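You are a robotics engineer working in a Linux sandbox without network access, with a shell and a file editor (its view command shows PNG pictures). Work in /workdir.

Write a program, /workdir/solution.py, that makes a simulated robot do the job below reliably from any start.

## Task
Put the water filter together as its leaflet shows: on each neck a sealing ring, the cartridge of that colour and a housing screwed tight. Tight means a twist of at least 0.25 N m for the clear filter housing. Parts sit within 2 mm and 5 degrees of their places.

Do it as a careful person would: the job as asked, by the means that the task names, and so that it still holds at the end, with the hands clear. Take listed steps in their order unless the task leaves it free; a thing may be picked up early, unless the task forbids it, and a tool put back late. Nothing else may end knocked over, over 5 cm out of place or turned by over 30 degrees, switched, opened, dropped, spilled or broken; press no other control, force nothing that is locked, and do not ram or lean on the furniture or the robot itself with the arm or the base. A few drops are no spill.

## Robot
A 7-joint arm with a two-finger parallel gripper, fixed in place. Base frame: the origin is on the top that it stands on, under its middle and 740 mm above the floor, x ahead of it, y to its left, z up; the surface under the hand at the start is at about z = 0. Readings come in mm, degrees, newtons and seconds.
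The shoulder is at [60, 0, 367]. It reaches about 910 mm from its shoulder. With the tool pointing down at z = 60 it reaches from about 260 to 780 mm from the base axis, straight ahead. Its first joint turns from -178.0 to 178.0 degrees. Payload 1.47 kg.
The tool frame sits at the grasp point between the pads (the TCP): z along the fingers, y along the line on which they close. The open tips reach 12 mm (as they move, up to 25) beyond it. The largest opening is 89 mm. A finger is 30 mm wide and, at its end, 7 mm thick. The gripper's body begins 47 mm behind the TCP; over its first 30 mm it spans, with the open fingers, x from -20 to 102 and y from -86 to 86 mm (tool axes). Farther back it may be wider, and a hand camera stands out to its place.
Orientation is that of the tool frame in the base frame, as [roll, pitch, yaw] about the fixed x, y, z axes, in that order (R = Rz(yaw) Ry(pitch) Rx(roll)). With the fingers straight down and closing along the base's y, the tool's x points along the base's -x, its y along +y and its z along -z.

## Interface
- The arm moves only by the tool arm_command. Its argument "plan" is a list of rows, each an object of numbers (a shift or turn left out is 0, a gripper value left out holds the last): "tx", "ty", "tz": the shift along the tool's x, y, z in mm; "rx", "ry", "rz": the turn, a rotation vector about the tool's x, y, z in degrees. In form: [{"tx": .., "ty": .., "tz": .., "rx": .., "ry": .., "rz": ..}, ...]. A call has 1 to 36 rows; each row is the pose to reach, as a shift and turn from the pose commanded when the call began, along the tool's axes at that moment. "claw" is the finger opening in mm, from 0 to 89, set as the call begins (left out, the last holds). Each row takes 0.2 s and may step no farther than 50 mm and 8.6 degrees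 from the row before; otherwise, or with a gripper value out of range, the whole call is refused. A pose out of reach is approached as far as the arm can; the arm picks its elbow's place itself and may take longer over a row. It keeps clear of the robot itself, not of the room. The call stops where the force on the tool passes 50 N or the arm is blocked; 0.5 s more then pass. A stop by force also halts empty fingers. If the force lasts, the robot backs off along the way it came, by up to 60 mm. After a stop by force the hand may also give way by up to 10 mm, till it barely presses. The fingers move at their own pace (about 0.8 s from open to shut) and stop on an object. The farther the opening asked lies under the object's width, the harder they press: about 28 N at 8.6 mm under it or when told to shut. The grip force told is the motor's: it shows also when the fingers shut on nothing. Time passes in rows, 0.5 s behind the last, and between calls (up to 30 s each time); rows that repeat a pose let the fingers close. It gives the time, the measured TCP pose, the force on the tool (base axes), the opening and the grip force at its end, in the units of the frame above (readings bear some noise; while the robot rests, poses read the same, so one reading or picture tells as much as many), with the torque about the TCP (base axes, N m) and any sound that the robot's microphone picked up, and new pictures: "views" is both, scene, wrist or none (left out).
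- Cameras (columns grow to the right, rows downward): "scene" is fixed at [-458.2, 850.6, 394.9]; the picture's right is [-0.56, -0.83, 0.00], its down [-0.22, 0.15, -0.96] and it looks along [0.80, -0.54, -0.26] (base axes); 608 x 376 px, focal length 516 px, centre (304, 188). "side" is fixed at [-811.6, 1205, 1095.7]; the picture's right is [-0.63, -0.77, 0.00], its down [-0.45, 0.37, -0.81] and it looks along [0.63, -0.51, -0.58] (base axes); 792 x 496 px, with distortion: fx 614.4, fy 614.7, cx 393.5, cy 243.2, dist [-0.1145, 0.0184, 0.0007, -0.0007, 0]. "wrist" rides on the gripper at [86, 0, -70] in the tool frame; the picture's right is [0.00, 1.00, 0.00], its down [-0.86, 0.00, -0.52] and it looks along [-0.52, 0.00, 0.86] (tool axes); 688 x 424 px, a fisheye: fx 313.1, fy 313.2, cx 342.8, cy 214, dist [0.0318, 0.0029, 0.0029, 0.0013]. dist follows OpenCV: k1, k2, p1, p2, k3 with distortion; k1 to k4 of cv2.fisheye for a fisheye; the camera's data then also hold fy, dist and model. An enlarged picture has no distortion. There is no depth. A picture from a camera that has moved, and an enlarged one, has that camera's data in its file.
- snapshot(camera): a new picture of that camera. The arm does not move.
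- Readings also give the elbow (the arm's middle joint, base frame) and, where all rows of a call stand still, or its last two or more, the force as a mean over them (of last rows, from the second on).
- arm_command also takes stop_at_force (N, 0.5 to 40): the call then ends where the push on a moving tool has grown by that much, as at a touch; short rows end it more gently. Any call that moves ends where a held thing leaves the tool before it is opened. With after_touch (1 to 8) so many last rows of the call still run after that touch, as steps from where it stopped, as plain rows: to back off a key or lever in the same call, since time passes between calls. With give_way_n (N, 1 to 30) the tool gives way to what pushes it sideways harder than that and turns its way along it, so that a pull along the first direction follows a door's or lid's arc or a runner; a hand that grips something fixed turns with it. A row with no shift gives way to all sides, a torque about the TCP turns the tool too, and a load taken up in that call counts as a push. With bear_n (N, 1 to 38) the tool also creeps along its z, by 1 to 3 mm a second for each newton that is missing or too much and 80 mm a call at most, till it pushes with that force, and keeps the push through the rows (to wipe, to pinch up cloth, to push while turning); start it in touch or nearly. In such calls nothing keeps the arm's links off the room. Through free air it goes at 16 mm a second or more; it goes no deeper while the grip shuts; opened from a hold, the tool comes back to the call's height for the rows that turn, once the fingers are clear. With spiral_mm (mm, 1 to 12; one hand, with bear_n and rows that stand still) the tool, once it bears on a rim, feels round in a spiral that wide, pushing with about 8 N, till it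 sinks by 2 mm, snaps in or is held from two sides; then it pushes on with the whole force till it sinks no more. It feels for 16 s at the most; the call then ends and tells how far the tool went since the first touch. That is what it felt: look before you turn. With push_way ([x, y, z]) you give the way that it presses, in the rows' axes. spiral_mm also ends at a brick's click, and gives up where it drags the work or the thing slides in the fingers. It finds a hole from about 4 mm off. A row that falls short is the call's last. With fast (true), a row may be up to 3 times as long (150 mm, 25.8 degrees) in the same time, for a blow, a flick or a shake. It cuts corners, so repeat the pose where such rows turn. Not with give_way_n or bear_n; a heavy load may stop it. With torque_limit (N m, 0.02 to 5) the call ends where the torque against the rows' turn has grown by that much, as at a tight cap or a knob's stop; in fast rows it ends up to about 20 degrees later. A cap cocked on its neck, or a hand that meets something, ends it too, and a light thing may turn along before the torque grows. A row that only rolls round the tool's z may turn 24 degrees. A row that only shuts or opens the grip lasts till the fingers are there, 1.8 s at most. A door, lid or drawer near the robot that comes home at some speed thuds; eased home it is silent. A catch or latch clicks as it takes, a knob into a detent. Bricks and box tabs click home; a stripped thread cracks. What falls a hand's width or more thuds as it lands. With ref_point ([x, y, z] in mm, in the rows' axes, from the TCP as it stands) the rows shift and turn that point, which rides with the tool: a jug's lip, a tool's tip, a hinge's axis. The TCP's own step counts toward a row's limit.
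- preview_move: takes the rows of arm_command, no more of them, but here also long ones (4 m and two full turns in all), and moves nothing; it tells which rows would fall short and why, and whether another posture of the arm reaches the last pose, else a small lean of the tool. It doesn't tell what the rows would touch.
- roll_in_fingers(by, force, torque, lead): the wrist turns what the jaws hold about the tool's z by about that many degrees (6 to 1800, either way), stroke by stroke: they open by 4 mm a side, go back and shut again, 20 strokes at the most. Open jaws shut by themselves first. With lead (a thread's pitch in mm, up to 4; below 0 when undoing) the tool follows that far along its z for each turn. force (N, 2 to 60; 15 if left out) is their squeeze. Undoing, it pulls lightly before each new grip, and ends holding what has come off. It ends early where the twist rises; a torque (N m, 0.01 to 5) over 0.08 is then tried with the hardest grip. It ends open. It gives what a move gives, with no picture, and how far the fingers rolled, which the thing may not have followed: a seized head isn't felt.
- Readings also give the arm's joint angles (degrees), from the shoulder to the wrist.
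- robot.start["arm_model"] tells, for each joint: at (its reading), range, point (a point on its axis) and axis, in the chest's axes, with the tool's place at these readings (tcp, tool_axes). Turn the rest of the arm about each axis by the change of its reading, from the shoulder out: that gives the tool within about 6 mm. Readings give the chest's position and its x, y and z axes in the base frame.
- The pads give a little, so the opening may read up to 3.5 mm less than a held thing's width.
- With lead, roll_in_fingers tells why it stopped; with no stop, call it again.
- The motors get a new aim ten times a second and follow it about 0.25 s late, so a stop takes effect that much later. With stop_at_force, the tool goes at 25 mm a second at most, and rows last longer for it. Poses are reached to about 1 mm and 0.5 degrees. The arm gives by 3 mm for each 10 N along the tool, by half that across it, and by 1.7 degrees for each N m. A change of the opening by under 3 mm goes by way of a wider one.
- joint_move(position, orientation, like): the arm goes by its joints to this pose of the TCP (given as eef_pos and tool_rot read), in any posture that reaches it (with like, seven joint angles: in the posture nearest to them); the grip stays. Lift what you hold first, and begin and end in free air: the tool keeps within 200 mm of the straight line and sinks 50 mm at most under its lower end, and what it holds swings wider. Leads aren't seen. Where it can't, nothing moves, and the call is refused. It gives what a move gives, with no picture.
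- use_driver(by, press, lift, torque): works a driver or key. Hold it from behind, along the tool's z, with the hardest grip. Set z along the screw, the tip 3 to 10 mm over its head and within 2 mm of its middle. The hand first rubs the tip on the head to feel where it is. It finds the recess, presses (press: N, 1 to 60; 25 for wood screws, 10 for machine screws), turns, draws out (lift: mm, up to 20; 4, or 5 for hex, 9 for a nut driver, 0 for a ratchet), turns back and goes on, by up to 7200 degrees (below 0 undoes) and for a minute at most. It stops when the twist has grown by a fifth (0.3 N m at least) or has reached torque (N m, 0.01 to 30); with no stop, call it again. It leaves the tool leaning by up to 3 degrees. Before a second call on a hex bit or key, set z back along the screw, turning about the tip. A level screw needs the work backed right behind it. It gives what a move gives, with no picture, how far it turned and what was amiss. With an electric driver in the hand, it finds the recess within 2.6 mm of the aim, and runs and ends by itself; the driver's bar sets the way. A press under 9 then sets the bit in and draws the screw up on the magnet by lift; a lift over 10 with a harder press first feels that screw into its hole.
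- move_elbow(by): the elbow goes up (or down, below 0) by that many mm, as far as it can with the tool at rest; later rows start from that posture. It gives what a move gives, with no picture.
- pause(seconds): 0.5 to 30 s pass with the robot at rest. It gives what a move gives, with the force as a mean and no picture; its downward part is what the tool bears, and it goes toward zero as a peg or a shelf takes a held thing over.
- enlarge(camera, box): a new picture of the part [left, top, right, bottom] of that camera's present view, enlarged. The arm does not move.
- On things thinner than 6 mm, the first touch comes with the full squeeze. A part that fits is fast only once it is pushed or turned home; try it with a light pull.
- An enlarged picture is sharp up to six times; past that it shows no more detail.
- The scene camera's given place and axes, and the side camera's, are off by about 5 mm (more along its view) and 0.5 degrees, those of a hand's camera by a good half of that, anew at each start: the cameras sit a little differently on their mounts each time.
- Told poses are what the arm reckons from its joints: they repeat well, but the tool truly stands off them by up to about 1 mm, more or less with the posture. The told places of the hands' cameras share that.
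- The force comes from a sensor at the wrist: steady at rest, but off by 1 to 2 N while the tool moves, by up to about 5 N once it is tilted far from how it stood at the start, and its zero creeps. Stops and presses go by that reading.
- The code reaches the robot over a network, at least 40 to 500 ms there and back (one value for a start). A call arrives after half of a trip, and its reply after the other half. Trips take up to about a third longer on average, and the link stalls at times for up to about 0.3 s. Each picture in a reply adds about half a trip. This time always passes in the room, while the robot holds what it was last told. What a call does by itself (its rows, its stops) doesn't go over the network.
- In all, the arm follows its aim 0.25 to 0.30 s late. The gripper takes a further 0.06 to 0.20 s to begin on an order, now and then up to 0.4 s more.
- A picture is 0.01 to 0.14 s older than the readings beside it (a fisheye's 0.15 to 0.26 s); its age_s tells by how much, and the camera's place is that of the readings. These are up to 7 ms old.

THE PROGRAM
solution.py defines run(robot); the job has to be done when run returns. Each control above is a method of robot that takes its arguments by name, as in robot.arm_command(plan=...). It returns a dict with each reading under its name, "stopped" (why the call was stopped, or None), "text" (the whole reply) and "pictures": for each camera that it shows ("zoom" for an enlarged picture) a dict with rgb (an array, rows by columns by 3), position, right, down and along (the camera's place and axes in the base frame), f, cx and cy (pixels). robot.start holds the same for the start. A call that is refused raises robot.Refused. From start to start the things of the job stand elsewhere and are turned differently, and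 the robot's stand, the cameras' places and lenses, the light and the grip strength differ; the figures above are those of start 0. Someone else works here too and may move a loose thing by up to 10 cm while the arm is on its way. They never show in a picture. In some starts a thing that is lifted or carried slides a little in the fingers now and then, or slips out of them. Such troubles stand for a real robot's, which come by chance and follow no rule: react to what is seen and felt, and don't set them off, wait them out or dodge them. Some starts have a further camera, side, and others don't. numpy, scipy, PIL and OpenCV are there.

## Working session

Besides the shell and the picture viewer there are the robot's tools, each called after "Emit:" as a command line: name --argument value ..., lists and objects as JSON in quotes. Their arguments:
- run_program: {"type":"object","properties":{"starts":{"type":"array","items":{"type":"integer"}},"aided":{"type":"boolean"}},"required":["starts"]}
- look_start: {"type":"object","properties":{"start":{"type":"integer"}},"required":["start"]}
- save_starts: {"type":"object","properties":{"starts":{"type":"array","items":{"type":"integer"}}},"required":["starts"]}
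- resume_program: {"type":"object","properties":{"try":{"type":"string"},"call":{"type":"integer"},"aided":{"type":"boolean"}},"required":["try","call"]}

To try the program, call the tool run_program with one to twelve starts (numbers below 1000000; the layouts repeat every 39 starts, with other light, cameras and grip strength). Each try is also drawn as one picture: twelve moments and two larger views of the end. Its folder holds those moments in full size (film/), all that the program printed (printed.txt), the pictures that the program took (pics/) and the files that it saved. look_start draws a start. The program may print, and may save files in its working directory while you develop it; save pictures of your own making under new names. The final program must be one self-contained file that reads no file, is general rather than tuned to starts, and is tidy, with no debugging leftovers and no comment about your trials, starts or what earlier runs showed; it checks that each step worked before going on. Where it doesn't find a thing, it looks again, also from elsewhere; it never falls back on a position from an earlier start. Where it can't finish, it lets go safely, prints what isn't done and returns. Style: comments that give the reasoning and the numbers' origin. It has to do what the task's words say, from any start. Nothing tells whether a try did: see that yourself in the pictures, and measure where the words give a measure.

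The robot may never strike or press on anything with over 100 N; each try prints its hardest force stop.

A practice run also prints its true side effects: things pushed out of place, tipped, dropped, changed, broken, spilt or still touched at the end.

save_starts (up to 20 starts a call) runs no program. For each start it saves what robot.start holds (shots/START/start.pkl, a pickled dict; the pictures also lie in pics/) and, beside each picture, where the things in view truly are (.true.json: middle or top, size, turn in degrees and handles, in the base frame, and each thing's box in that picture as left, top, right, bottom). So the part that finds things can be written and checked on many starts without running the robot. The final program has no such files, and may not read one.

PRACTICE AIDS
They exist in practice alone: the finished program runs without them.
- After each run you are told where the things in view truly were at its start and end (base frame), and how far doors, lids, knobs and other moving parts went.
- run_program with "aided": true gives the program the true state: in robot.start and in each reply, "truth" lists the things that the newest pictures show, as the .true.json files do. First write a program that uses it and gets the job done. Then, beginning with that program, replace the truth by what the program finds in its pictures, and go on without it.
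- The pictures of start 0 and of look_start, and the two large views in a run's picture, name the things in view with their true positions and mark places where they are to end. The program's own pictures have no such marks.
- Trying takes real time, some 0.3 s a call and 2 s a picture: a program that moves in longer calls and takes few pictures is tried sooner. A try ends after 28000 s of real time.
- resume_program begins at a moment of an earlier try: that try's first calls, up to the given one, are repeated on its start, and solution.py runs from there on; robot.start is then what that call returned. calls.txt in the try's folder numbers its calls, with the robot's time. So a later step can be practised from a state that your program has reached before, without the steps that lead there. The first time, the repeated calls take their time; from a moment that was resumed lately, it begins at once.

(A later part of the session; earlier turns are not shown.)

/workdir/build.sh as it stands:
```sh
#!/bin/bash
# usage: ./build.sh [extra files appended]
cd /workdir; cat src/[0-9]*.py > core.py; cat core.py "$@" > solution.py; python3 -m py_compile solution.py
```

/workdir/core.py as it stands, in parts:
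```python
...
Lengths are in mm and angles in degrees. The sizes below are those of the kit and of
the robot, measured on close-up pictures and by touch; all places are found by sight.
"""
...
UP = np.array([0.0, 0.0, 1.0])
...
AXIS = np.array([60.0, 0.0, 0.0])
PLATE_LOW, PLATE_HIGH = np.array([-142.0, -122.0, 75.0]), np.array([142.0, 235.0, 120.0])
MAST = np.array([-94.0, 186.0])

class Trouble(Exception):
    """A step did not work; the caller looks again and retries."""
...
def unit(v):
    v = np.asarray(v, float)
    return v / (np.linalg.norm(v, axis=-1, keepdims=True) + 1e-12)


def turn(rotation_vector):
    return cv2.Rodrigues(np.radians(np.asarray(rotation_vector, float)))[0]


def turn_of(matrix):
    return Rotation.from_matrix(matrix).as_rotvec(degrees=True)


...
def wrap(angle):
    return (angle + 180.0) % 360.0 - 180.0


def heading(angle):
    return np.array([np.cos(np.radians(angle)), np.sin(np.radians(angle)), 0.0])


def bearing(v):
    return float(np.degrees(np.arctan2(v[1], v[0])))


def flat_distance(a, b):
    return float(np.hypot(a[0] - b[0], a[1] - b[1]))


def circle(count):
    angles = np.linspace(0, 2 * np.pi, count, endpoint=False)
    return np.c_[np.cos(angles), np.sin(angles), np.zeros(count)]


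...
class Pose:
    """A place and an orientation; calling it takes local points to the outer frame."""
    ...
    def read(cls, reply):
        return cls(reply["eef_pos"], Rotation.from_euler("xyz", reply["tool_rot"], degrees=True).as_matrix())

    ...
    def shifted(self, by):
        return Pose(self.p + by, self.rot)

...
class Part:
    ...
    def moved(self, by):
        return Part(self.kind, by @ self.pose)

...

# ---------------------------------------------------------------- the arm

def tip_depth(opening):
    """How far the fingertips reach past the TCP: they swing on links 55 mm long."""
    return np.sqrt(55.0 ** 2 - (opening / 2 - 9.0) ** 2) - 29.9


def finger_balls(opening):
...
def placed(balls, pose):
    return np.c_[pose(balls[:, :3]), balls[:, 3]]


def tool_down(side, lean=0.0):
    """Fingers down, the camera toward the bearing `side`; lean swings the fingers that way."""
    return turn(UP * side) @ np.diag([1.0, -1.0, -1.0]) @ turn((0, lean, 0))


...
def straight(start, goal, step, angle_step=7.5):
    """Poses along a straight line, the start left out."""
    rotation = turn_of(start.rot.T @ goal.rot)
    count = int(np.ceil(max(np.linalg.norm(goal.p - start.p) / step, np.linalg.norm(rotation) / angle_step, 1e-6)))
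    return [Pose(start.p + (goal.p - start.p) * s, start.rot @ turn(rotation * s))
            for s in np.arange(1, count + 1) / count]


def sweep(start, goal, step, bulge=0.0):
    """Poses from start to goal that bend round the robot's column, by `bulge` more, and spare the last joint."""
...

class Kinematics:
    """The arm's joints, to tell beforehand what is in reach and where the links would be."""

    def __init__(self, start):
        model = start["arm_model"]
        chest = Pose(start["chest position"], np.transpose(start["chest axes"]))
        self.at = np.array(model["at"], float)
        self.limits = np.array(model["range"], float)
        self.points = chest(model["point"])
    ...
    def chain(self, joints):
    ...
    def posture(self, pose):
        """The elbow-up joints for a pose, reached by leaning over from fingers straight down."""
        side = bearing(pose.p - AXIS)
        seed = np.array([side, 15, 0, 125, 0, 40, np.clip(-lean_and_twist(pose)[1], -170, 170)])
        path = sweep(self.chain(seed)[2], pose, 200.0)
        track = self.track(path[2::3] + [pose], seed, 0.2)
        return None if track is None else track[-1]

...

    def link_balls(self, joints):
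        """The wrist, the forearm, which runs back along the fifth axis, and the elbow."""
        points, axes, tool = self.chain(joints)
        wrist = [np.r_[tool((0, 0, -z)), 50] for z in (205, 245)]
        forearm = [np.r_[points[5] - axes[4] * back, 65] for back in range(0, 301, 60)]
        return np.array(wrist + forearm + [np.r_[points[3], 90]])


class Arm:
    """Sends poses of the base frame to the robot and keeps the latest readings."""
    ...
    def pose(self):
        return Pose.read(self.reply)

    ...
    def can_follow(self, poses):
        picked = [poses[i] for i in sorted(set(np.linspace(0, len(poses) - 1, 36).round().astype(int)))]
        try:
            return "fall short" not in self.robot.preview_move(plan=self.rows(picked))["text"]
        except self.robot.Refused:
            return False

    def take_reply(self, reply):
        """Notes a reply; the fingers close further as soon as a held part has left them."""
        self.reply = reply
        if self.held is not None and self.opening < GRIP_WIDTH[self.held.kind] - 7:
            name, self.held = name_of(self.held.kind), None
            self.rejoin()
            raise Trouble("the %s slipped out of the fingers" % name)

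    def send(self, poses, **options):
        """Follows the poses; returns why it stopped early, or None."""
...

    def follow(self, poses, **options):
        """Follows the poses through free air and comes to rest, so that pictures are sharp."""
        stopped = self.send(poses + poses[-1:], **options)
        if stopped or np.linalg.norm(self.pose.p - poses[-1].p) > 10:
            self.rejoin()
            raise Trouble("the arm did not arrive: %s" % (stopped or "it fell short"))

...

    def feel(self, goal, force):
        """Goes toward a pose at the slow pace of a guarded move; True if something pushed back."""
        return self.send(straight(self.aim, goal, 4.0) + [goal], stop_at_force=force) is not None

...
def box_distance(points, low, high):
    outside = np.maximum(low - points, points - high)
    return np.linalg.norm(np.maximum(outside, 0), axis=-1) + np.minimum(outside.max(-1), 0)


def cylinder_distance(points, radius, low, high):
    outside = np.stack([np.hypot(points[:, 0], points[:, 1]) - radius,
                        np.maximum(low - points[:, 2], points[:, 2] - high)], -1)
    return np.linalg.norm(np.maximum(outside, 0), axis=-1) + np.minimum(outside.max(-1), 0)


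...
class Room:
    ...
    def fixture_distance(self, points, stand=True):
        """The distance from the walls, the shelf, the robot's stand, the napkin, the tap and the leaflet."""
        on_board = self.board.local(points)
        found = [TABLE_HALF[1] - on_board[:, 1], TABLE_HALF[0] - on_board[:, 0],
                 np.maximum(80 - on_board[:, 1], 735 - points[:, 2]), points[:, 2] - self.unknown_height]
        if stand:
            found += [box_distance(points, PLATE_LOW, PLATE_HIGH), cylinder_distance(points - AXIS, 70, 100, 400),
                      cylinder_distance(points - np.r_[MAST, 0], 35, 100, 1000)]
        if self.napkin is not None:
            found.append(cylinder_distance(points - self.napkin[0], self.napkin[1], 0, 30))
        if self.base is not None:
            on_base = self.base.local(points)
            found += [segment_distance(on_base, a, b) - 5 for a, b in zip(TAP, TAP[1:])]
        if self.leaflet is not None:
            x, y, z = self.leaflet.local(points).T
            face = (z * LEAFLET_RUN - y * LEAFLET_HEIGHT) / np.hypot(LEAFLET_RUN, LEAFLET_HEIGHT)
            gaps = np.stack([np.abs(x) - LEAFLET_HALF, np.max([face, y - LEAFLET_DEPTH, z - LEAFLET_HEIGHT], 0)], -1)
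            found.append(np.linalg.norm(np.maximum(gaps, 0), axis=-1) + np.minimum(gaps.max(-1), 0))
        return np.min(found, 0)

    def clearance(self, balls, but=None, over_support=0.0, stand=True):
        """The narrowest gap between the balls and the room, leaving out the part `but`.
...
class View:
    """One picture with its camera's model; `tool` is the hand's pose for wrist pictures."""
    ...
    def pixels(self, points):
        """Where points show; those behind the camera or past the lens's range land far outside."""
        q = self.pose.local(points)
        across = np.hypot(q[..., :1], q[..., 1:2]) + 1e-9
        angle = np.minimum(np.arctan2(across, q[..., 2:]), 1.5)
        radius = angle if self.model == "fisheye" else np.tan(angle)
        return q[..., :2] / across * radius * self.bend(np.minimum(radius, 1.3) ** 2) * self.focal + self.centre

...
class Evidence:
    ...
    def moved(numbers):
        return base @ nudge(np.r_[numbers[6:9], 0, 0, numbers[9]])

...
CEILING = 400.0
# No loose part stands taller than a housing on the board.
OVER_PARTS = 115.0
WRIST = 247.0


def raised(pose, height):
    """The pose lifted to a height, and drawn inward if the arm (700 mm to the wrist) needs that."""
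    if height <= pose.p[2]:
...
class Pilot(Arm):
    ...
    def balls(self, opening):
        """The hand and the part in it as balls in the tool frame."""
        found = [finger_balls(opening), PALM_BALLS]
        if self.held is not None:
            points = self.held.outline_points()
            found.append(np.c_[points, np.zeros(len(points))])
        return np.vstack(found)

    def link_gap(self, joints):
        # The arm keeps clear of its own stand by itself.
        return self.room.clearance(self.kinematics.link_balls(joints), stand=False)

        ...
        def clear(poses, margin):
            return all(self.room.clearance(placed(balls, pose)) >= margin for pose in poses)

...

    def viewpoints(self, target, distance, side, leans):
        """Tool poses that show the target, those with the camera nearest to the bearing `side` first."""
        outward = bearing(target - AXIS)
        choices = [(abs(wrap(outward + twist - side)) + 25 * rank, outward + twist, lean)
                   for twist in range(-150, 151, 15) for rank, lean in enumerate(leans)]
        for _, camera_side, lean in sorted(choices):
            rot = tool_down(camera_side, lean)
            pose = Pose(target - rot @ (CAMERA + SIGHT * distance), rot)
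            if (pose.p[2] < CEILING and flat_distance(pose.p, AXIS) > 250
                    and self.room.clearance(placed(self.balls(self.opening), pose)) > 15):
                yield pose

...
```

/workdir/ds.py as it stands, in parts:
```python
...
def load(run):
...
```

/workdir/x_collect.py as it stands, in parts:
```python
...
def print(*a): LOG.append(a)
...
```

```bash
cd /workdir
cat runs/017*/printed.txt | cut -c1-200; for r in 016_start0 018_start0 018_start28 018_start5; do echo $r; grep -v ' pic ' runs/$r/log.txt | awk '/>fit \(ring/{p=1} />fit \(white/{p=0} p' | awk '/>align/{q=1} /sits_home  ->/{q=0; print} q' | grep -E 'held|fit_base|feel|  at |fit_part  ->|sits_home  ->' | cut -c16-150 | sed 's/ F \[.*//' | grep -v 'fit_part.*7[6-9]\.' ; done | head -120
```

```text
start t496 [220. 415. 137.] yaw-180 [  78.   15.   -8.  134.    4.   31. -114.] None None None 61.6
60 t503 [219. 415. 136.] yaw120 [ 70.  15.  -1. 134.   0.  31. -51.] 60.0 1 None 71.6
120 t511 [220. 415. 136.] yaw0 [ 72.  15.  -3. 134.   2.  31.  68.] 120.0 2 None 72.8
240 t530 [219. 415. 135.] yaw-60 [ 80.  15. -10. 134.   5.  31. 125.] 240.0 3 None 72.8
twist 0 t536 [219. 414. 135.] yaw69 [ 57.  15.  11. 135.  -6.  30.   4.] None None None 61.6
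120 t545 [219. 415. 134.] yaw-51 [ 69.  15.   0. 134.  -0.  30. 120.] 120.0 2 None 72.8
900 t593 [219. 415. 131.] yaw-12 [ 57.  16.  12. 134.  -7.  30.  87.] 536.0 5 the twist at the wrist rose to the torque asked for 72.8
016_start0
    held ring@[  0.  -21.3  23. ]/[  0.  -0. -57.] => ring@[ -0.  -20.7  22.4]/[ -1.   0. -57.]
    fit_base  -> (P[219.3 330.4   0. ]/y-90.0/l0, 1.00)
   feel (P[219.  436.   85.6]/y179.7/l1) -> False | P[218.8 436.4  85.8]/y179.7/l1 w10.8
   feel (P[219.  436.   76.6]/y179.7/l1) -> True | P[219.2 435.8  81.1]/y-179.9/l1 w10.8
   fit_part  -> (ring@[219.2 415.6  41.8]/[-1.  0. 57.], 0.91)
  sits_home  -> True
    held ring@[ -0.9 -21.3  22.8]/[  0.   0. -57.] => ring@[ -0.4 -20.8  23.1]/[  1.   1. -57.]
    fit_base  -> (P[219.4 330.4   0. ]/y-90.0/l0, 0.93)
   feel (P[219.6 351.   86.3]/y179.7/l1) -> False | P[219.5 350.7  86.6]/y179.7/l1 w11.2
   feel (P[219.6 351.   77.3]/y179.7/l1) -> True | P[220.1 351.5  81.4]/y179.7/l1 w11.2
   fit_part  -> (ring@[219.5 330.4  44.9]/[ 3.  1. 57.], 0.41)
  sits_home  -> False
  sits_home  -> True
    held ring@[  0.2 -21.3  22.9]/[  1.  -0. -57.] => ring@[ -0.5 -20.7  22.9]/[  0.   1. -57.]
    fit_base  -> (P[219.3 330.7   0. ]/y-89.9/l0, 0.96)
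   feel (P[219.  266.1  86.2]/y-180.0/l1) -> False | P[219.  265.8  86.8]/y-179.9/l1 w10.8
   feel (P[219.  266.1  77.2]/y-180.0/l1) -> True | P[219.4 266.   81.1]/y-179.9/l1 w10.8
   fit_part  -> (ring@[219.6 245.9  42.4]/[-0.  0. 57.], 0.97)
  sits_home  -> True
018_start0
    held ring@[ -1.1 -21.3  23.1]/[  0.  -1. -57.] => ring@[ -0.3 -20.9  21.5]/[  7.   1. -57.]
    fit_base  -> (P[219.4 330.5   0. ]/y-90.0/l0, 0.99)
   feel (P[221.6 436.   84.8]/y179.9/l7) -> False | P[222.  436.   84.9]/y-180.0/l7 w10.8
      at [221.1 435.8  84.9]
      at [221.2 435.8  84.9]
      at [222.7 435.8  84.8]
   feel (P[221.6 436.   75.8]/y179.9/l7) -> True | P[222.5 435.7  82.4]/y179.9/l7 w10.8
   fit_part  -> (ring@[219.8 415.8  50.3]/[ 6.  5. 57.], 0.76)
  sits_home  -> False
  sits_home  -> True
    held ring@[  0.3 -21.3  22.8]/[ -0.   0. -57.] => ring@[ -0.5 -20.7  22.4]/[ -2.   1. -57.]
    fit_base  -> (P[219.4 330.4   0. ]/y-90.0/l0, 0.93)
   feel (P[218.  350.8  85.7]/y179.9/l2) -> False | P[217.6 350.7  85.6]/y179.9/l3 w10.8
      at [217.6 350.7  85.7]
   feel (P[218.  350.8  76.7]/y179.9/l2) -> True | P[218.1 351.7  81.7]/y179.9/l3 w10.8
   fit_part  -> (ring@[219.3 330.3  42.1]/[-1.  0. 57.], 0.93)
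  sits_home  -> True
    held ring@[ -0.8 -21.3  22.9]/[  0.  -0. -57.] => ring@[ -0.4 -21.1  22.5]/[  1.   1. -57.]
    fit_base  -> (P[219.4 330.2   0. ]/y-89.9/l0, 0.95)
   feel (P[219.7 265.9  85.9]/y179.8/l2) -> False | P[219.6 265.1  85.9]/y179.8/l2 w11.2
      at [219.5 266.9  86. ]
      at [219.7 265.2  85.8]
      at [220.  265.7  85.9]
   feel (P[219.7 265.9  76.9]/y179.8/l2) -> True | P[220.3 266.1  81.4]/y179.9/l2 w11.2
   fit_part  -> (ring@[219.8 245.5  49.3]/[ 6. 11. 56.], 0.85)
  sits_home  -> False
  sits_home  -> False
  sits_home  -> False
  sits_home  -> True
018_start28
    held ring@[ -0.4 -21.3  23.1]/[  0.  -1. -57.] => ring@[ -0.7 -21.5  21.8]/[  7.   0. -57.]
    fit_base  -> (P[ 329.7 -219.9    0.1]/y179.9/l0, 0.99)
   feel (P[ 436.1 -222.    84.8]/y89.9/l7) -> False | P[ 436.4 -222.2   85.2]/y90.0/l7 w10.8
      at [ 436.2 -222.2   85.2]
   feel (P[ 436.1 -222.    75.8]/y89.9/l7) -> True | P[ 435.9 -222.    82.7]/y89.5/l7 w10.8
   fit_part  -> (ring@[ 415.2 -219.7   41.9]/[ 0.  1. 57.], 0.95)
  sits_home  -> True
    held ring@[ -0.5 -21.3  23.1]/[  0.  -0. -57.] => ring@[ -0.7 -21.4  22.7]/[  4.  -0. -57.]
    fit_base  -> (P[ 329.7 -219.8    0.1]/y179.9/l0, 0.95)
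   feel (P[ 351.1 -220.8   85.7]/y89.8/l4) -> False | P[ 351.2 -219.9   85.4]/y89.8/l4 w11.2
      at [ 351.1 -221.5   86.5]
      at [ 351.  -220.    85.5]
      at [ 351.  -221.6   85.5]
   feel (P[ 351.1 -220.8   76.7]/y89.8/l4) -> True | P[ 351.2 -221.7   82.1]/y89.9/l4 w11.2
   fit_part  -> (ring@[ 329.9 -219.5   41.7]/[ 0.  1. 57.], 1.00)
  sits_home  -> True
    held ring@[ -0.5 -21.3  22.8]/[  0.  -0. -57.] => ring@[ -0.8 -21.4  21.7]/[  4.   1. -57.]
    fit_base  -> (P[ 329.9 -219.9    0. ]/y-180.0/l0, 0.96)
   feel (P[ 265.9 -220.5   85.1]/y89.9/l4) -> False | P[ 265.5 -220.5   85.3]/y89.9/l4 w11.2
      at [ 265.6 -220.3   85.2]
      at [ 266.2 -221.2   85.3]
      at [ 265.9 -219.8   85.1]
   feel (P[ 265.9 -220.5   76.1]/y89.9/l4) -> True | P[ 266.  -220.1   82.2]/y89.8/l4 w11.2
   fit_part  -> (ring@[ 244.8 -220.1   42.4]/[ 0. -0. 57.], 0.98)
  sits_home  -> True
018_start5
    held ring@[ 0.2 21.3 22.9]/[ -0.   0. -57.] => ring@[ 0.8 21.4 22.4]/[  1.  -0. -57.]
    fit_base  -> (P[ 330.4 -217.8    0.1]/y179.9/l0, 1.00)
   feel (P[ 394.1 -219.    85.5]/y89.8/l1) -> False | P[ 394.3 -219.3   86.4]/y89.7/l1 w11.0
      at [ 393.7 -219.2   85. ]
      at [ 394.6 -218.4   84.9]
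      at [ 393.7 -219.2   86. ]
   feel (P[ 394.1 -219.    76.5]/y89.8/l1) -> True | P[ 393.6 -219.9   81.2]/y90.2/l1 w11.0
   fit_part  -> (ring@[ 415.4 -217.6   41.6]/[-0.  1. 57.], 0.98)
  sits_home  -> True
    held ring@[  0.  -21.3  23. ]/[  0.  -0. -57.] => ring@[  0.7 -21.   23. ]/[ -0.   0. -57.]
    fit_base  -> (P[ 330.7 -217.9    0.1]/y179.9/l0, 0.94)
   feel (P[ 351.7 -218.6   86.2]/y90.0/l0) -> False | P[ 352.6 -218.6   85.8]/y89.9/l0 w11.0
      at [ 350.6 -218.3   85.7]
      at [ 351.6 -219.3   86.8]
      at [ 352.3 -218.5   86.9]
   feel (P[ 351.7 -218.6   77.2]/y90.0/l0) -> True | P[ 351.5 -218.3   81. ]/y90.4/l0 w11.0
   fit_part  -> (ring@[ 331.2 -217.7   41.7]/[ 0.  1. 57.], 0.91)
  sits_home  -> True
    held ring@[  0.3 -21.3  23. ]/[  0.  -0. -57.] => ring@[  1.  -21.2  23.2]/[  0.   0. -57.]
    fit_base  -> (P[ 330.3 -217.8    0.1]/y180.0/l0, 0.97)
   feel (P[ 266.4 -218.9   86.4]/y90.0/l0) -> False | P[ 266.4 -218.1   86.4]/y90.0/l1 w11.0
      at [ 266.8 -219.    86.5]
      at [ 265.5 -218.6   86.2]
      at [ 266.9 -218.9   86.3]
   feel (P[ 266.4 -218.9   77.4]/y90.0/l0) -> True | P[ 266.6 -219.1   81.1]/y90.0/l0 w11.0
   fit_part  -> (ring@[ 245.5 -217.7   42. ]/[-0.  1. 57.], 0.95)
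  sits_home  -> True
```

```bash
cd /workdir && cat > x_set.py <<'E'


def run(robot):
    np.set_printoptions(suppress=True, precision=1, linewidth=250)
    arm = Arm(robot)
    goal = Pose((219, 436, 200), tool_down(180))
    arm.follow(sweep(arm.aim, goal, 45))
    def step(d, n=2, **k):
        arm.send([arm.aim.shifted(d)] * n, **k); return arm.pose.p - goal.p
    def series(tag, ds, **k):
        out = np.array([step(np.array(d, float), **k) for d in ds])
        print(tag); print(out.T)
    series('hold', [(0, 0, 0)] * 4)
    series('x+.3', [(0.3, 0, 0)] * 6 + [(-0.3, 0, 0)] * 6)
    series('y+.3', [(0, 0.3, 0)] * 6 + [(0, -0.3, 0)] * 6)
    series('down/up', [(0, 0, -5)] * 4 + [(0, 0, 5)] * 4)
    series('down/up n6', [(0, 0, -5)] * 4 + [(0, 0, 5)] * 4, n=6)
    series('down/up guarded', [(0, 0, -5)] * 4 + [(0, 0, 5)] * 4, stop_at_force=3)
    series('down 1', [(0, 0, -1)] * 10, stop_at_force=3)
E
./build.sh x_set.py
```

```text
(no output)
```

Emit:
run_program --starts '[0]'

```text
start 0: the program ran to its end; ended at 82 s after 63 calls; force stops 0; side effects: none; picture: runs/020_start0/film.png
truly, at the start (base frame, mm): red sealing ring middle [184.0, 530.0, 22.0], turned 90.0 degrees; white filter cartridge middle [384.0, 108.0, 52.0], turned 119.0 degrees; red sealing ring middle [279.0, 530.0, 22.0], turned 90.0 degrees; black filter cartridge middle [264.0, 60.0, 52.0], turned -94.0 degrees; red sealing ring middle [374.0, 530.0, 22.0], turned 90.0 degrees; orange filter cartridge middle [247.0, -81.0, 40.0], turned 91.0 degrees; clear filter housing middle [99.0, 533.0, 51.0], turned 123.0 degrees; clear filter housing middle [330.0, 618.0, 63.0], turned 112.0 degrees; clear filter housing middle [378.0, 316.0, 63.0],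 turned -161.0 degrees; filter base middle [213.0, 300.0, 79.0], turned -90.0 degrees; green parts board middle [279.0, 315.0, 10.0], turned -90.0 degrees
truly, at the end (base frame, mm): red sealing ring middle [184.0, 530.0, 22.0], turned 90.0 degrees; white filter cartridge middle [384.0, 108.0, 52.0], turned 119.0 degrees; red sealing ring middle [279.0, 530.0, 22.0], turned 90.0 degrees; black filter cartridge middle [264.0, 60.0, 52.0], turned -94.0 degrees; red sealing ring middle [374.0, 530.0, 22.0], turned 90.0 degrees; orange filter cartridge middle [247.0, -81.0, 40.0], turned 91.0 degrees; clear filter housing middle [99.0, 533.0, 51.0], turned 123.0 degrees; clear filter housing middle [330.0, 618.0, 63.0], turned 112.0 degrees; clear filter housing middle [378.0, 316.0, 63.0], turned -161.0 degrees; filter base middle [213.0, 300.0, 79.0], turned -90.0 degrees; green parts board middle [279.0, 315.0, 10.0], turned -90.0 degrees; filter leaflet middle [549.0, 270.0, 133.0], turned -89.0 degrees; red napkin middle [262.0, 830.0, 15.0], its own corners [[311.0, 868.0, 1.0], [365.0, 816.0, 1.0], [214.0, 731.0, 6.0], [180.0, 932.0, 1.0]], 35% lying open
hold
[[-0.1 -0.1 -0.2 -0.2]
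 [ 0.1  0.1  0.1  0.1]
 [ 0.2  0.2  0.2  0.2]]
x+.3
[[-0.1  0.8  0.7  0.7  0.7  2.4  1.2  0.8  0.8  0.8 -0.1  0. ]
 [ 0.1 -0.4 -0.3 -0.3 -0.3 -0.1  0.7 -0.3 -0.3 -0.3  0.2  0.2]
 [ 0.2  0.2  0.2  0.2  0.2  0.2  0.1 -0.1 -0.1 -0.1 -0.1 -0.2]]
y+.3
[[ 0.   0.   0.  -0.3 -0.2 -0.2 -0.2 -0.2  0.   0.   0.   0. ]
 [ 0.2  0.2  0.2  1.8  1.8  1.8  1.8  1.8  0.3  0.4  0.4  0.4]
 [-0.1 -0.1 -0.1 -0.1 -0.1 -0.1 -0.1 -0.1  0.   0.   0.   0. ]]
down/up
[[ -0.5  -0.2  -0.4  -0.5  -0.6   0.   -0.3  -0.2]
 [  0.1   0.2   0.2   0.2  -0.4   0.2  -0.5   0.2]
 [ -4.9 -10.1 -15.  -19.8 -15.   -9.4  -5.   -0.1]]
down/up n6
[[ -0.3  -0.3  -0.4  -0.6  -0.2  -0.4  -0.2  -0.3]
 [  0.    0.    0.4  -0.3   0.4  -0.2  -0.1  -0.2]
 [ -4.9 -10.  -14.8 -19.4 -14.8  -9.6  -5.    0. ]]
down/up guarded
[[ -0.3  -0.3  -0.2  -0.1  -0.2  -0.1   0.1   0. ]
 [  0.    0.4   0.1   0.2   0.2  -0.2   0.2  -0.2]
 [ -4.9  -9.9 -14.8 -19.8 -14.8  -9.6  -4.5   0.5]]
down 1
[[  0.1   0.   -0.2  -0.1  -0.1  -0.1  -0.1   0.2  -0.1  -0.1]
 [ -0.6  -0.3  -0.5  -0.5  -0.3  -0.6  -0.5  -0.7  -0.5  -0.6]
 [ -0.6  -1.9  -2.7  -3.7  -5.2  -5.8  -6.9  -7.8  -9.  -10.1]]
```

View /workdir/runs/019_start21/film.png

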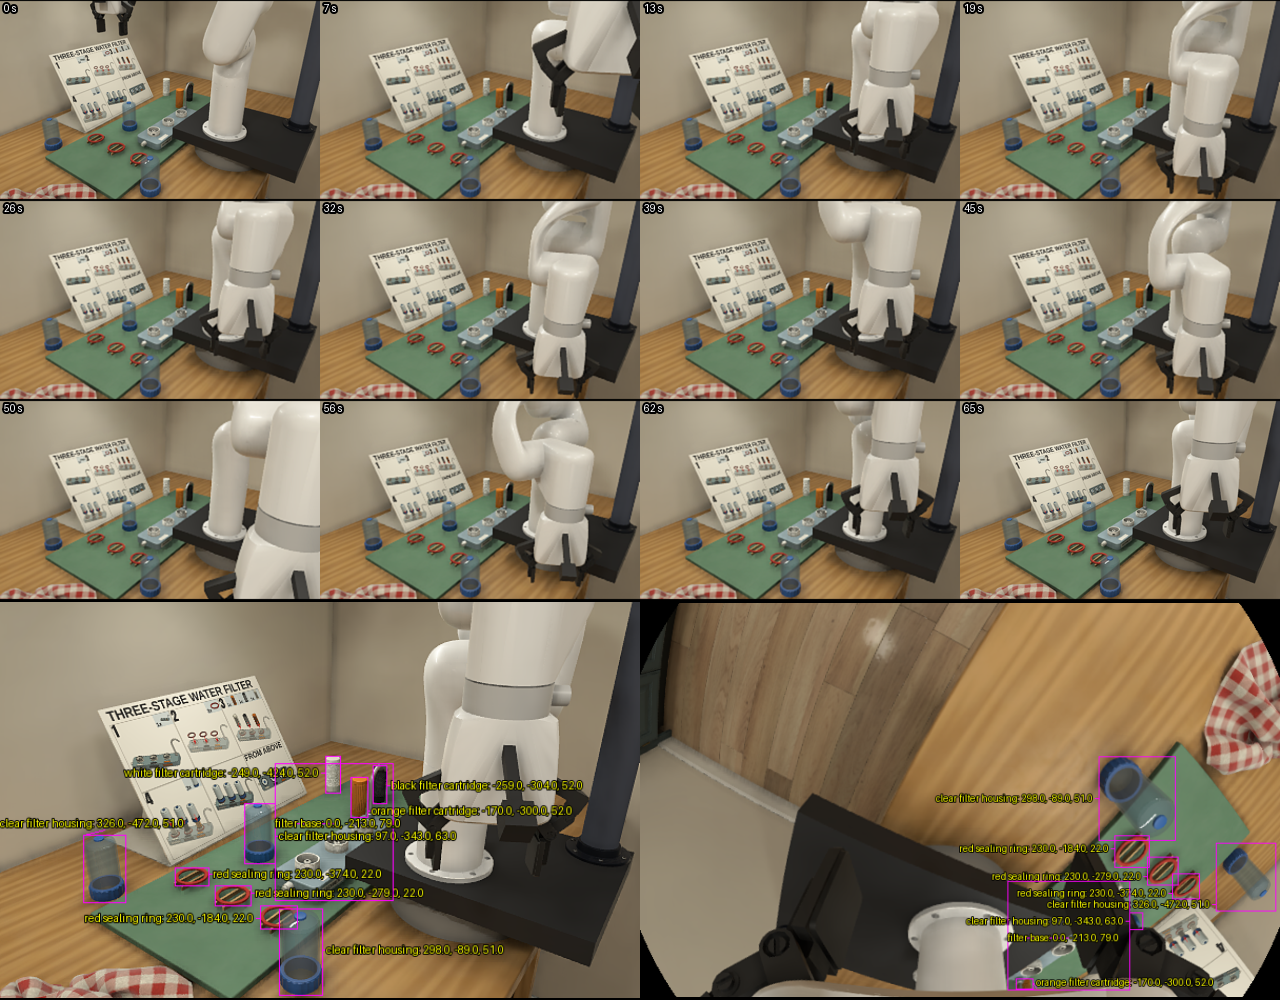

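```bash
cd /workdir && python3 - <<'E'
import pickle,numpy as np,cv2
from core import *
ims=[]
for s in range(39):
    st=pickle.load(open('shots/%d/start.pkl'%s,'rb'))
    if 'side' in st['pictures'] and len(ims)<4 and s in (0,3,6,12,13,21,27,29,30,2):
        v=View(st['pictures']['side']); im=v.rgb.copy()
        for z in range(120,1200,100):
            p=v.pixels(np.array([[-94.,186,z]]))[0]
            cv2.circle(im,tuple(int(x) for x in p),3,(255,0,0),-1)
        cv2.putText(im,str(s),(10,30),0,1,(255,255,0),2)
        ims.append(cv2.resize(im,(640,400)))
cv2.imwrite('m.png',np.vstack([np.hstack(ims[:2]),np.hstack(ims[2:4])])[:,:,::-1])
K=Kinematics(st); print(K.chain(np.array([-42,-48,17,162,20,45,-15.]))[0][3])
E
```

```text
[-66.72280766 134.64685598 600.59758058]
```

View /workdir/m.png

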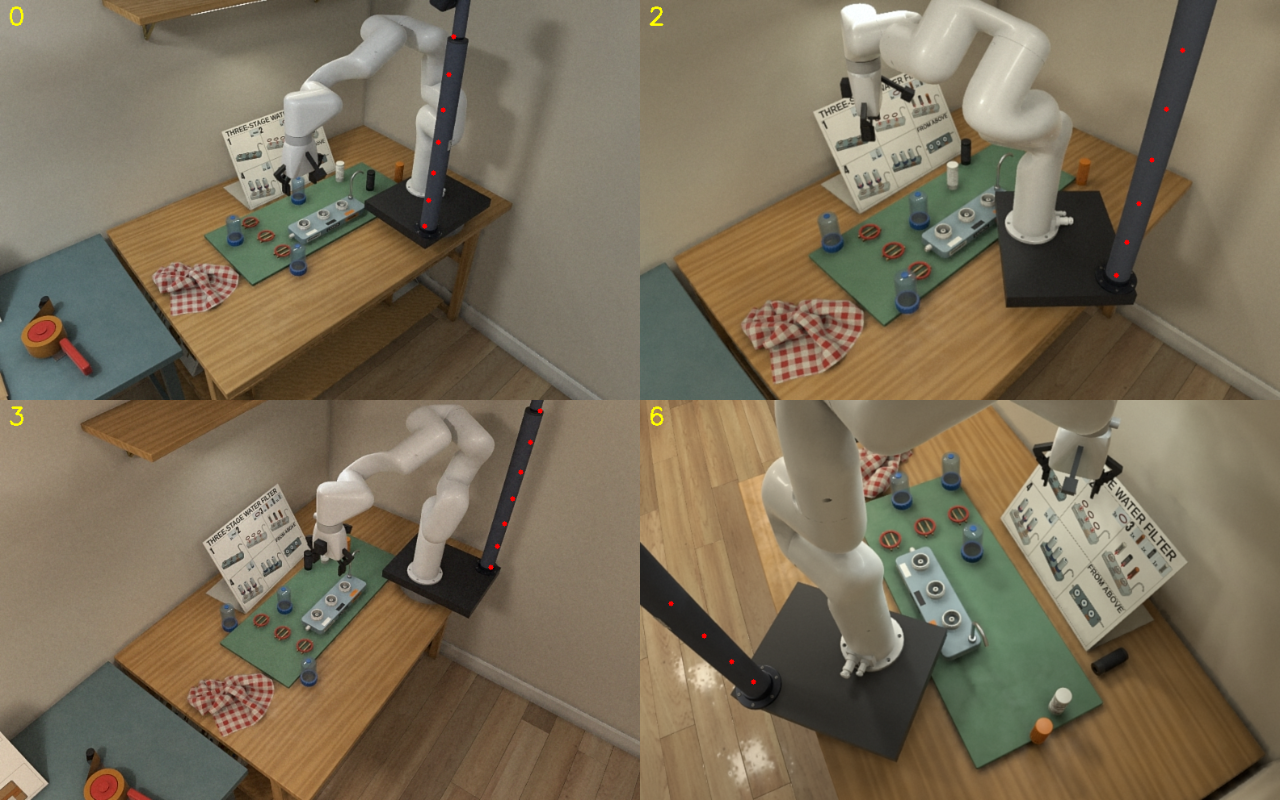

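```bash
cd /workdir && python3 - <<'E'
import pickle,numpy as np,cv2
from core import *
ims=[]
for s in (21,27,29,30,12,13,15,8,16,17,18,38):
    st=pickle.load(open('shots/%d/start.pkl'%s,'rb'))
    name='side' if 'side' in st['pictures'] else 'scene'
    v=View(st['pictures'][name]); im=v.rgb.copy()
    for z in range(120,1200,100):
        p=v.pixels(np.array([[-94.,186,z]]))[0]
        cv2.circle(im,tuple(int(x) for x in p),4,(255,0,0),-1)
    cv2.putText(im,str(s),(10,30),0,1,(255,255,0),2)
    ims.append(cv2.resize(im,(426,266)))
cv2.imwrite('m.png',np.vstack([np.hstack(ims[i:i+3]) for i in (0,3,6,9)])[:,:,::-1])
E
awk '$1==102' runs/018_start21/log.txt; ls runs/018_start21/film
```

```text
 102   175  276  travel  -> P[ 354.4 -134.4  314.6]/y-24.5/l20 | P[ 353.5 -133.5  315.4]/y-24.3/l20 w0.0 F [-0.2  0.3  0.6] J [-42. -48.  17. 162.  20.  45. -15.] None
00_0s.png
01_40s.png
02_67s.png
03_113s.png
04_149s.png
05_220s.png
06_274s.png
07_386s.png
08_483s.png
09_678s.png
10_795s.png
11_936s.png
```

View /workdir/m.png

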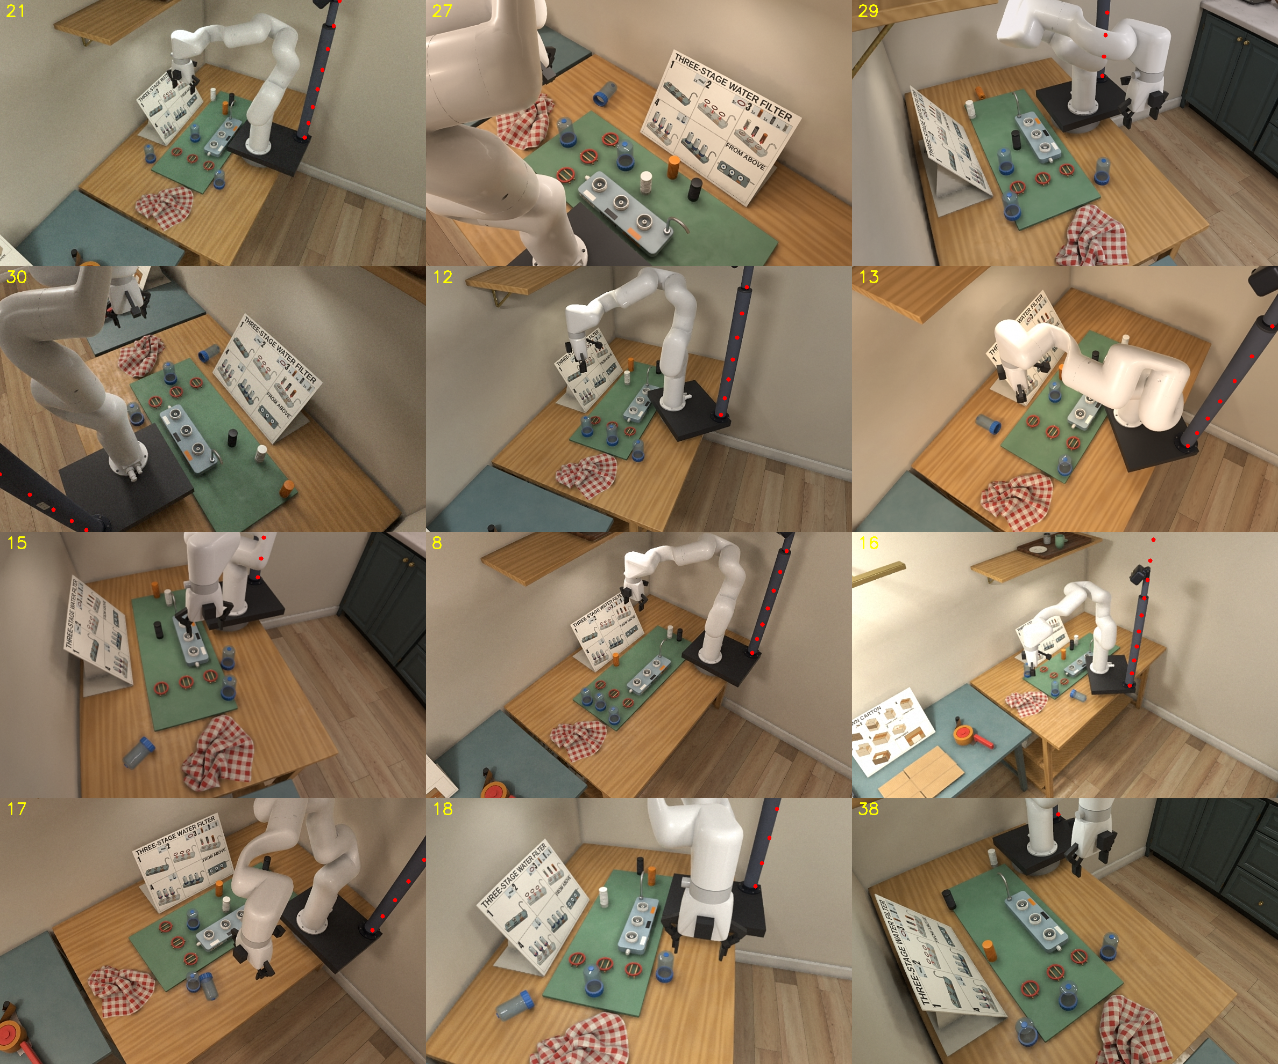

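```bash
cd /workdir && cp -r src src_018 && python3 - <<'E'
import re
p='src/2_arm.py'; s=open(p).read()
a=s.index('class Kinematics:'); b=s.index('    def link_balls')
s=s[:a]+'''def joint_triple(rot, small):
    """The angles about z, y and z that make up a rotation; of the two answers, that with angle number `small` nearer to 0."""
    angles = np.degrees(np.arctan2([rot[1, 2], np.hypot(*rot[:2, 2]), rot[2, 1]], [rot[0, 2], rot[2, 2], -rot[2, 0]]))
    return angles if abs(angles[small]) <= 90 else wrap(angles * (1, -1, 1) + (180, 0, 180))


class Kinematics:
    """The arm's joints, to tell beforehand what is in reach and where the links would be."""

    def __init__(self, start):
        model = start["arm_model"]
        chest = Pose(start["chest position"], np.transpose(start["chest axes"]))
        self.at = np.array(model["at"], float)
        self.limits = np.array(model["range"], float)
        self.points = chest(model["point"])
        self.axes = unit(np.array(model["axis"]) @ chest.rot.T)
        self.tool = Pose.read(start)
        self.stretched = self.chain(np.zeros(7))

    def chain(self, joints):
        rot, shift, points, axes = np.eye(3), np.zeros(3), [], []
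        for point, axis, angle in zip(self.points, self.axes, joints - self.at):
            points.append(rot @ point + shift)
            axes.append(rot @ axis)
            rot = rot @ turn(axis * angle)
            shift = points[-1] - rot @ point
        return np.array(points), np.array(axes), Pose(shift, rot) @ self.tool

    def jacobian(self, joints):
        """The tool's pose and how it moves with each joint; a turn of one radian counts like a shift of 200 mm."""
        points, axes, tool = self.chain(joints)
        return tool, np.hstack([np.cross(axes, tool.p - points), axes * 200]).T

    def leverage(self, joints):
        """The tool's way for one radian of the joints, in its worst direction. Near 0, small steps make the joints fly."""
        return np.linalg.svd(self.jacobian(joints)[1], compute_uv=False)[-1]

    def solve(self, pose, joints):
        """The least change of the joints that reaches the pose, as the arm itself picks it; else None."""
        for _ in range(14):
            joints = np.clip(joints, self.limits[:, 0] + 3, self.limits[:, 1] - 3)
            tool, jacobian = self.jacobian(joints)
            error = np.r_[pose.p - tool.p, cv2.Rodrigues(pose.rot @ tool.rot.T)[0].ravel() * 200]
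            if np.linalg.norm(error) < 0.5:
                return joints
            change = np.degrees(jacobian.T @ np.linalg.solve(jacobian @ jacobian.T + 30 * np.eye(6), error))
            joints = joints + change * min(1.0, 25.0 / np.abs(change).max())
        return None

    def postures(self, pose):
        """Joints that reach a pose: first with the elbow up, then with it swung ever farther to either side."""
        points, _, tool = self.stretched
        # The triangle of shoulder, elbow and wrist gives a first guess. The last axis passes the wrist 76 mm farther out.
        wrist = pose((0, 0, -WRIST)) - points[1]
        outward = heading(bearing(wrist))
        wrist -= 76 * unit(outward - pose.z * (outward @ pose.z))
        links = np.array([points[3] - points[1], points[5] - points[3]])
        lengths, span = np.linalg.norm(links, axis=1), np.linalg.norm(wrist)
        if span > lengths.sum():
            return
        corners = np.arccos(np.clip((lengths ** 2 + span ** 2 - lengths[::-1] ** 2) / (2 * lengths * span), -1, 1))
        upper, fore = np.degrees(np.arctan2(wrist @ outward, wrist[2]) + corners * (-1, 1) - np.arctan2(links[:, 0], links[:, 2]))
        for swivel in (0, 20, -20, 40, -40, 60, -60):
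            plane = turn(unit(wrist) * swivel) @ turn(UP * bearing(outward))
            hand = (plane @ turn((0, fore, 0))).T @ pose.rot @ tool.rot.T
            joints = self.solve(pose, np.r_[joint_triple(plane @ turn((0, upper, 0)), 2), fore - upper, joint_triple(hand, 0)])
            if joints is not None:
                yield joints

    def track(self, path, joints):
        """The joints at the start and along the path; None if the arm would fall short."""
        found = [joints]
        for pose in path:
            found.append(self.solve(pose, found[-1]))
            if found[-1] is None:
                return None
        return found

'''+s[b:]
a=s.index('    def follow('); b=s.index('    def feel(')
s=s[:a]+'''    def follow(self, poses):
        """Follows the poses through free air and comes to rest, so that pictures are sharp."""
        stopped = self.send(poses + poses[-1:])
        miss, twist = self.pose.p - self.aim.p, turn_of(self.aim.rot.T @ self.pose.rot)
        # The joints stick within about 1 mm of their aim. More than that is a true offset; of less, a third is taken for one.
        share = 1.0 if np.linalg.norm(miss) > 2 or np.linalg.norm(twist) > 1.5 else 0.33
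        self.aim = Pose(self.aim.p + miss * share, self.aim.rot @ turn(twist * share))
        if stopped or np.linalg.norm(miss) > 10:
            raise Trouble("the arm did not arrive: %s" % (stopped or "it fell short"))

    def go(self, goal, step=30.0):
        self.follow(straight(self.aim, goal, step))

    def go_by_joints(self, pose, joints):
        orientation = Rotation.from_matrix(pose.rot).as_euler("xyz", degrees=True)
        reply = self.robot.joint_move(position=pose.p.tolist(), orientation=orientation.tolist(), like=joints.tolist())
        self.aim = Pose.read(reply)
        self.take_reply(reply)
        if reply["stopped"]:
            raise Trouble("the arm did not arrive: " + reply["stopped"])

'''+s[b:]
s=s.replace('''# ---------------------------------------------------------------- the arm

''','''# ---------------------------------------------------------------- the arm

# The wrist lies this far behind the TCP.
WRIST = 247.0


''')
open(p,'w').write(s)

p='src/3_room.py'; s=open(p).read()
s=s.replace('''np.maximum(80 - on_board[:, 1], 735 - points[:, 2]), points[:, 2] - self.unknown_height]
        if stand:
            found += [box_distance(points, PLATE_LOW, PLATE_HIGH), cylinder_distance(points - AXIS, 70, 100, 400),
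                      cylinder_distance(points - np.r_[MAST, 0], 35, 100, 1000)]''','''np.maximum(80 - on_board[:, 1], 735 - points[:, 2]), points[:, 2] - self.unknown_height,
                 cylinder_distance(points - MAST, 25, 100, 1000)]
        if stand:
            found += [box_distance(points, PLATE_LOW, PLATE_HIGH), cylinder_distance(points - AXIS, 70, 100, 400)]''')
s=s.replace('the walls, the shelf, the robot\'s stand, the napkin','the walls, the shelf, the mast, the robot\'s stand, the napkin')
open(p,'w').write(s)
p='src/1_common.py'; s=open(p).read()
s=s.replace('MAST = np.array([-94.0, 186.0])','MAST = np.array([-94.0, 186.0, 0.0])')
open(p,'w').write(s)

p='src/7_pilot.py'; s=open(p).read()
s=s.replace('''OVER_PARTS = 115.0
WRIST = 247.0
''','''OVER_PARTS = 115.0
# How far the joints may stand from 0 where work is done: the wrist not turned over, and room left to the stops.
USUAL = np.array([165, 100, 115, 179, 100, 150, 162])
# The joints fly at a leverage of about 12; twice that is asked for on the way, and more where things are touched.
LEVERAGE_ON_WAY, LEVERAGE_AT_WORK = 22.0, 30.0
''')
a=s.index('    def link_gap('); b=s.index('    def viewpoints(')
s=s[:a]+'''    def gap(self, pose):
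        return self.room.clearance(placed(self.balls(self.opening), pose))

    def link_gap(self, joints):
        return self.room.clearance(self.kinematics.link_balls(joints), stand=False)

    def can_work(self, joints, work):
        """Whether the arm, from these joints, follows the path `work` at ease and with its links clear."""
        track = self.kinematics.track(work, joints)
        return track is not None and all((np.abs(joints) < USUAL).all() and self.kinematics.leverage(joints) > LEVERAGE_AT_WORK
                                         and self.link_gap(joints) > 10 for joints in track)

    def can_pass(self, track):
        """Whether the arm may pass through these joints; it may always leave the place where it is."""
        leverage = min(LEVERAGE_ON_WAY, 0.8 * self.kinematics.leverage(self.joints))
        margin = min(5.0, self.link_gap(self.joints) - 5)
        return track is not None and all(self.kinematics.leverage(joints) > leverage and self.link_gap(joints) > margin for joints in track)

    def crossings(self, goal):
        """Ever higher pairs of poses, over the hand and over the goal, with clear ways up and down."""
        # A part is carried low, so that it would not fall far; the empty hand passes over
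        # everything, since things may have been moved.
        lowest = max(OVER_PARTS + 35 if self.held is None else 0.0, min(self.aim.p[2], goal.p[2]))
        ends = [(pose, min(6.0, self.gap(pose) - 2)) for pose in (self.aim, goal)]
        for height in np.arange(lowest, max(lowest, CEILING) + 1, 15.0):
            if all(self.gap(pose) >= margin for end, margin in ends for pose in straight(end, raised(end, height), 15.0)):
                yield raised(self.aim, height), raised(goal, height)

    def fly(self, goal, work):
        """Goes up, across and down to the goal, if the posture that this leads to suits the work there."""
        step = 45.0 if self.held is None else 25.0
        paths = (straight(self.aim, first, step) + sweep(first, last, step, bulge) + straight(last, goal, step)
                 for first, last in self.crossings(goal) for bulge in (0.0, 120.0)
                 if all(self.gap(pose) > 12 for pose in [first] + sweep(first, last, 20.0, bulge)))
        for path in itertools.islice(paths, 4):
            track = self.kinematics.track(path, self.joints)
            if self.can_pass(track) and self.can_work(track[-1], work) and self.can_follow(path):
                self.follow(path)
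                return True
        return False

    def fly_by_joints(self, goal, posture):
        """The same, but across by the joints, so as to arrive in a chosen posture."""
        kinematics = self.kinematics
        for first, last in self.crossings(goal):
            up = kinematics.track(straight(self.aim, first, 20.0), self.joints)
            down = kinematics.track(straight(goal, last, 20.0), posture)
            if not (self.can_pass(up) and self.can_pass(down)):
                continue
            # In hops of 40 degrees the arm has no reason to leave the way that is checked here.
            hops = int(np.abs(down[-1] - up[-1]).max() // 40) + 1
            across = np.linspace(up[-1], down[-1], 8 * hops + 1)
            margin = min(5.0, self.link_gap(up[-1]) - 5)
            if all(self.gap(kinematics.chain(joints)[2]) > 20 and self.link_gap(joints) > margin for joints in across):
                self.go(first, 25.0)
                for joints in across[8::8]:
                    self.go_by_joints(kinematics.chain(joints)[2], joints)
                self.go(goal, 25.0)
                return True
        return False

    def travel(self, goals, work=lambda goal: []):
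        """Goes to the first goal that has a clear way to it and from which the path `work(goal)` can be followed.

        Gives that goal, or None.
        """
        def postures(goal):
            return (joints for joints in self.kinematics.postures(goal) if self.can_work(joints, work(goal)))

        for goal in itertools.islice((goal for goal in goals if next(postures(goal), None) is not None), 8):
            if self.fly(goal, work(goal)) or any(self.fly_by_joints(goal, joints) for joints in itertools.islice(postures(goal), 3)):
                return goal
        return None

'''+s[b:]
s=s.replace('''            if (pose.p[2] < CEILING and flat_distance(pose.p, AXIS) > 250
                    and self.room.clearance(placed(self.balls(self.opening), pose)) > 15):''','''            if pose.p[2] < CEILING and flat_distance(pose.p, AXIS) > 250 and self.gap(pose) > 15:''')
open(p,'w').write(s)
E
grep -n "MAST" src/*.py; cat > t_post.py <<'E'
import pickle,time
from core import *
np.set_printoptions(suppress=True,precision=0,linewidth=200)
st=pickle.load(open('shots/21/start.pkl','rb')); K=Kinematics(st)
for r,z,lean,tw in ((220,80,0,0),(240,80,0,90),(220,137,0,0),(220,230,0,0),(480,65,55,-150),(480,65,-55,0),(760,60,0,0),(830,45,45,0),(830,45,-47,180)):
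    P=Pose(AXIS+(0,-r,z),tool_down(-90+tw,lean)); t=time.time(); L=list(K.postures(P)); t=time.time()-t
    print(r,z,lean,tw,'%.0f ms'%(t*1e3))
    for j in L: print('    ',j,round(K.leverage(j)))
E
./build.sh; python3 t_post.py
```

```text
src/1_common.py:56:MAST = np.array([-94.0, 186.0, 0.0])
src/3_room.py:76:                 cylinder_distance(points - MAST, 25, 100, 1000)]
220 80 0 0 13 ms
     [-90.  -3.   0. 178.   0.   5.   0.] 14
     [-16. -24. -98. 171. -77.  24.  51.] 35
     [-164.  -24.   98.  171.   77.   24.  -51.] 35
     [161.  39.  82. 170. -85.  38.  55.] 56
     [ 19.  39. -82. 170.  85.  39. -55.] 56
     [-22.  62. -80. 162. -90. -60.  89.] 63
240 80 0 90 7 ms
     [-90.  -0.   0. 174.  -0.   6. -89.] 16
     [172.  24.  78. 167. -74.  24. -39.] 38
     [   9.   25.  -78.  167.   75.   25. -141.] 40
     [166.  40.  80. 166. -84.  39. -35.] 62
     [  14.   40.  -80.  166.   83.   39. -145.] 62
     [-24.  63. -79. 157. -92. -61.   2.] 67
220 137 0 0 8 ms
     [-59. -31. -45. 177. -42.  34.  27.] 73
     [-121.  -31.   45.  177.   42.   34.  -26.] 73
     [-41. -47. -69. 174. -64.  49.  41.] 70
     [-139.  -47.   69.  174.   64.   49.  -41.] 70
     [-34. -66. -79. 172. -75.  67.  48.] 74
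     [-146.  -66.   79.  172.   75.   67.  -48.] 74
220 230 0 0 4 ms
     [-90. -49.   0. 172.   0.  57.   0.] 97
     [-69. -52. -24. 171. -22.  60.  17.] 93
     [-111.  -52.   24.  171.   22.   60.  -17.] 93
     [-50. -61. -43. 169. -39.  69.  32.] 89
     [-130.  -61.   43.  169.   39.   69.  -32.] 89
     [-35. -76. -54. 167. -52.  83.  44.] 89
     [-145.  -76.   54.  167.   52.   83.  -44.] 89
480 65 55 -150 8 ms
     [-81.  72.   0.  55. -18. 106. 163.] 44
     [-91.  74.  20.  54. -33. 110. 170.] 45
     [-70.  73. -20.  55.  -2. 104. 155.] 44
     [-61.  78. -39.  55.  14. 105. 146.] 44
     [-55.  86. -58.  54.  30. 109. 139.] 44
480 65 -55 0 3 ms
     [-90.  83.   0.  33.   0. 119.   0.] 15
     [-96.  84.  20.  33. -16. 120.   6.] 15
     [-84.  84. -20.  33.  16. 120.  -6.] 15
     [-101.   87.   39.   31.  -32.  123.   11.] 14
     [-79.  87. -39.  31.  33. 123. -11.] 14
     [-103.   92.   57.   28.  -49.  127.   14.] 11
     [-77.  92. -57.  28.  49. 127. -14.] 11
760 60 0 0 0 ms
830 45 45 0 8 ms
     [-90.  85.   0.  47.  -0.   3.   0.] 53
     [-104.   91.   32.   39.  -69.   13.   35.] 33
     [-75.  91. -32.  39.  69.  13. -35.] 33
     [-77.  90. -25.  41.  61.  11. -33.] 33
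     [-103.   90.   25.   41.  -61.   11.   34.] 33
     [-77.  90. -26.  40.  61.  11. -33.] 33
     [-103.   90.   26.   40.  -61.   11.   33.] 33
830 45 -47 180 10 ms
     [-88.  85.  -2.  48.  10.  -1. 172.] 49
     [-78.  90. -22.  41.  61.   7. 143.] 31
     [-102.   90.   21.   41.  -61.    7. -142.] 31
     [-78.  90. -22.  41.  62.   8. 142.] 31
     [-102.   90.   22.   41.  -62.    8. -142.] 31
     [-78.  90. -22.  41.  62.   8. 142.] 31
     [-102.   90.   22.   41.  -62.    8. -142.] 31
```

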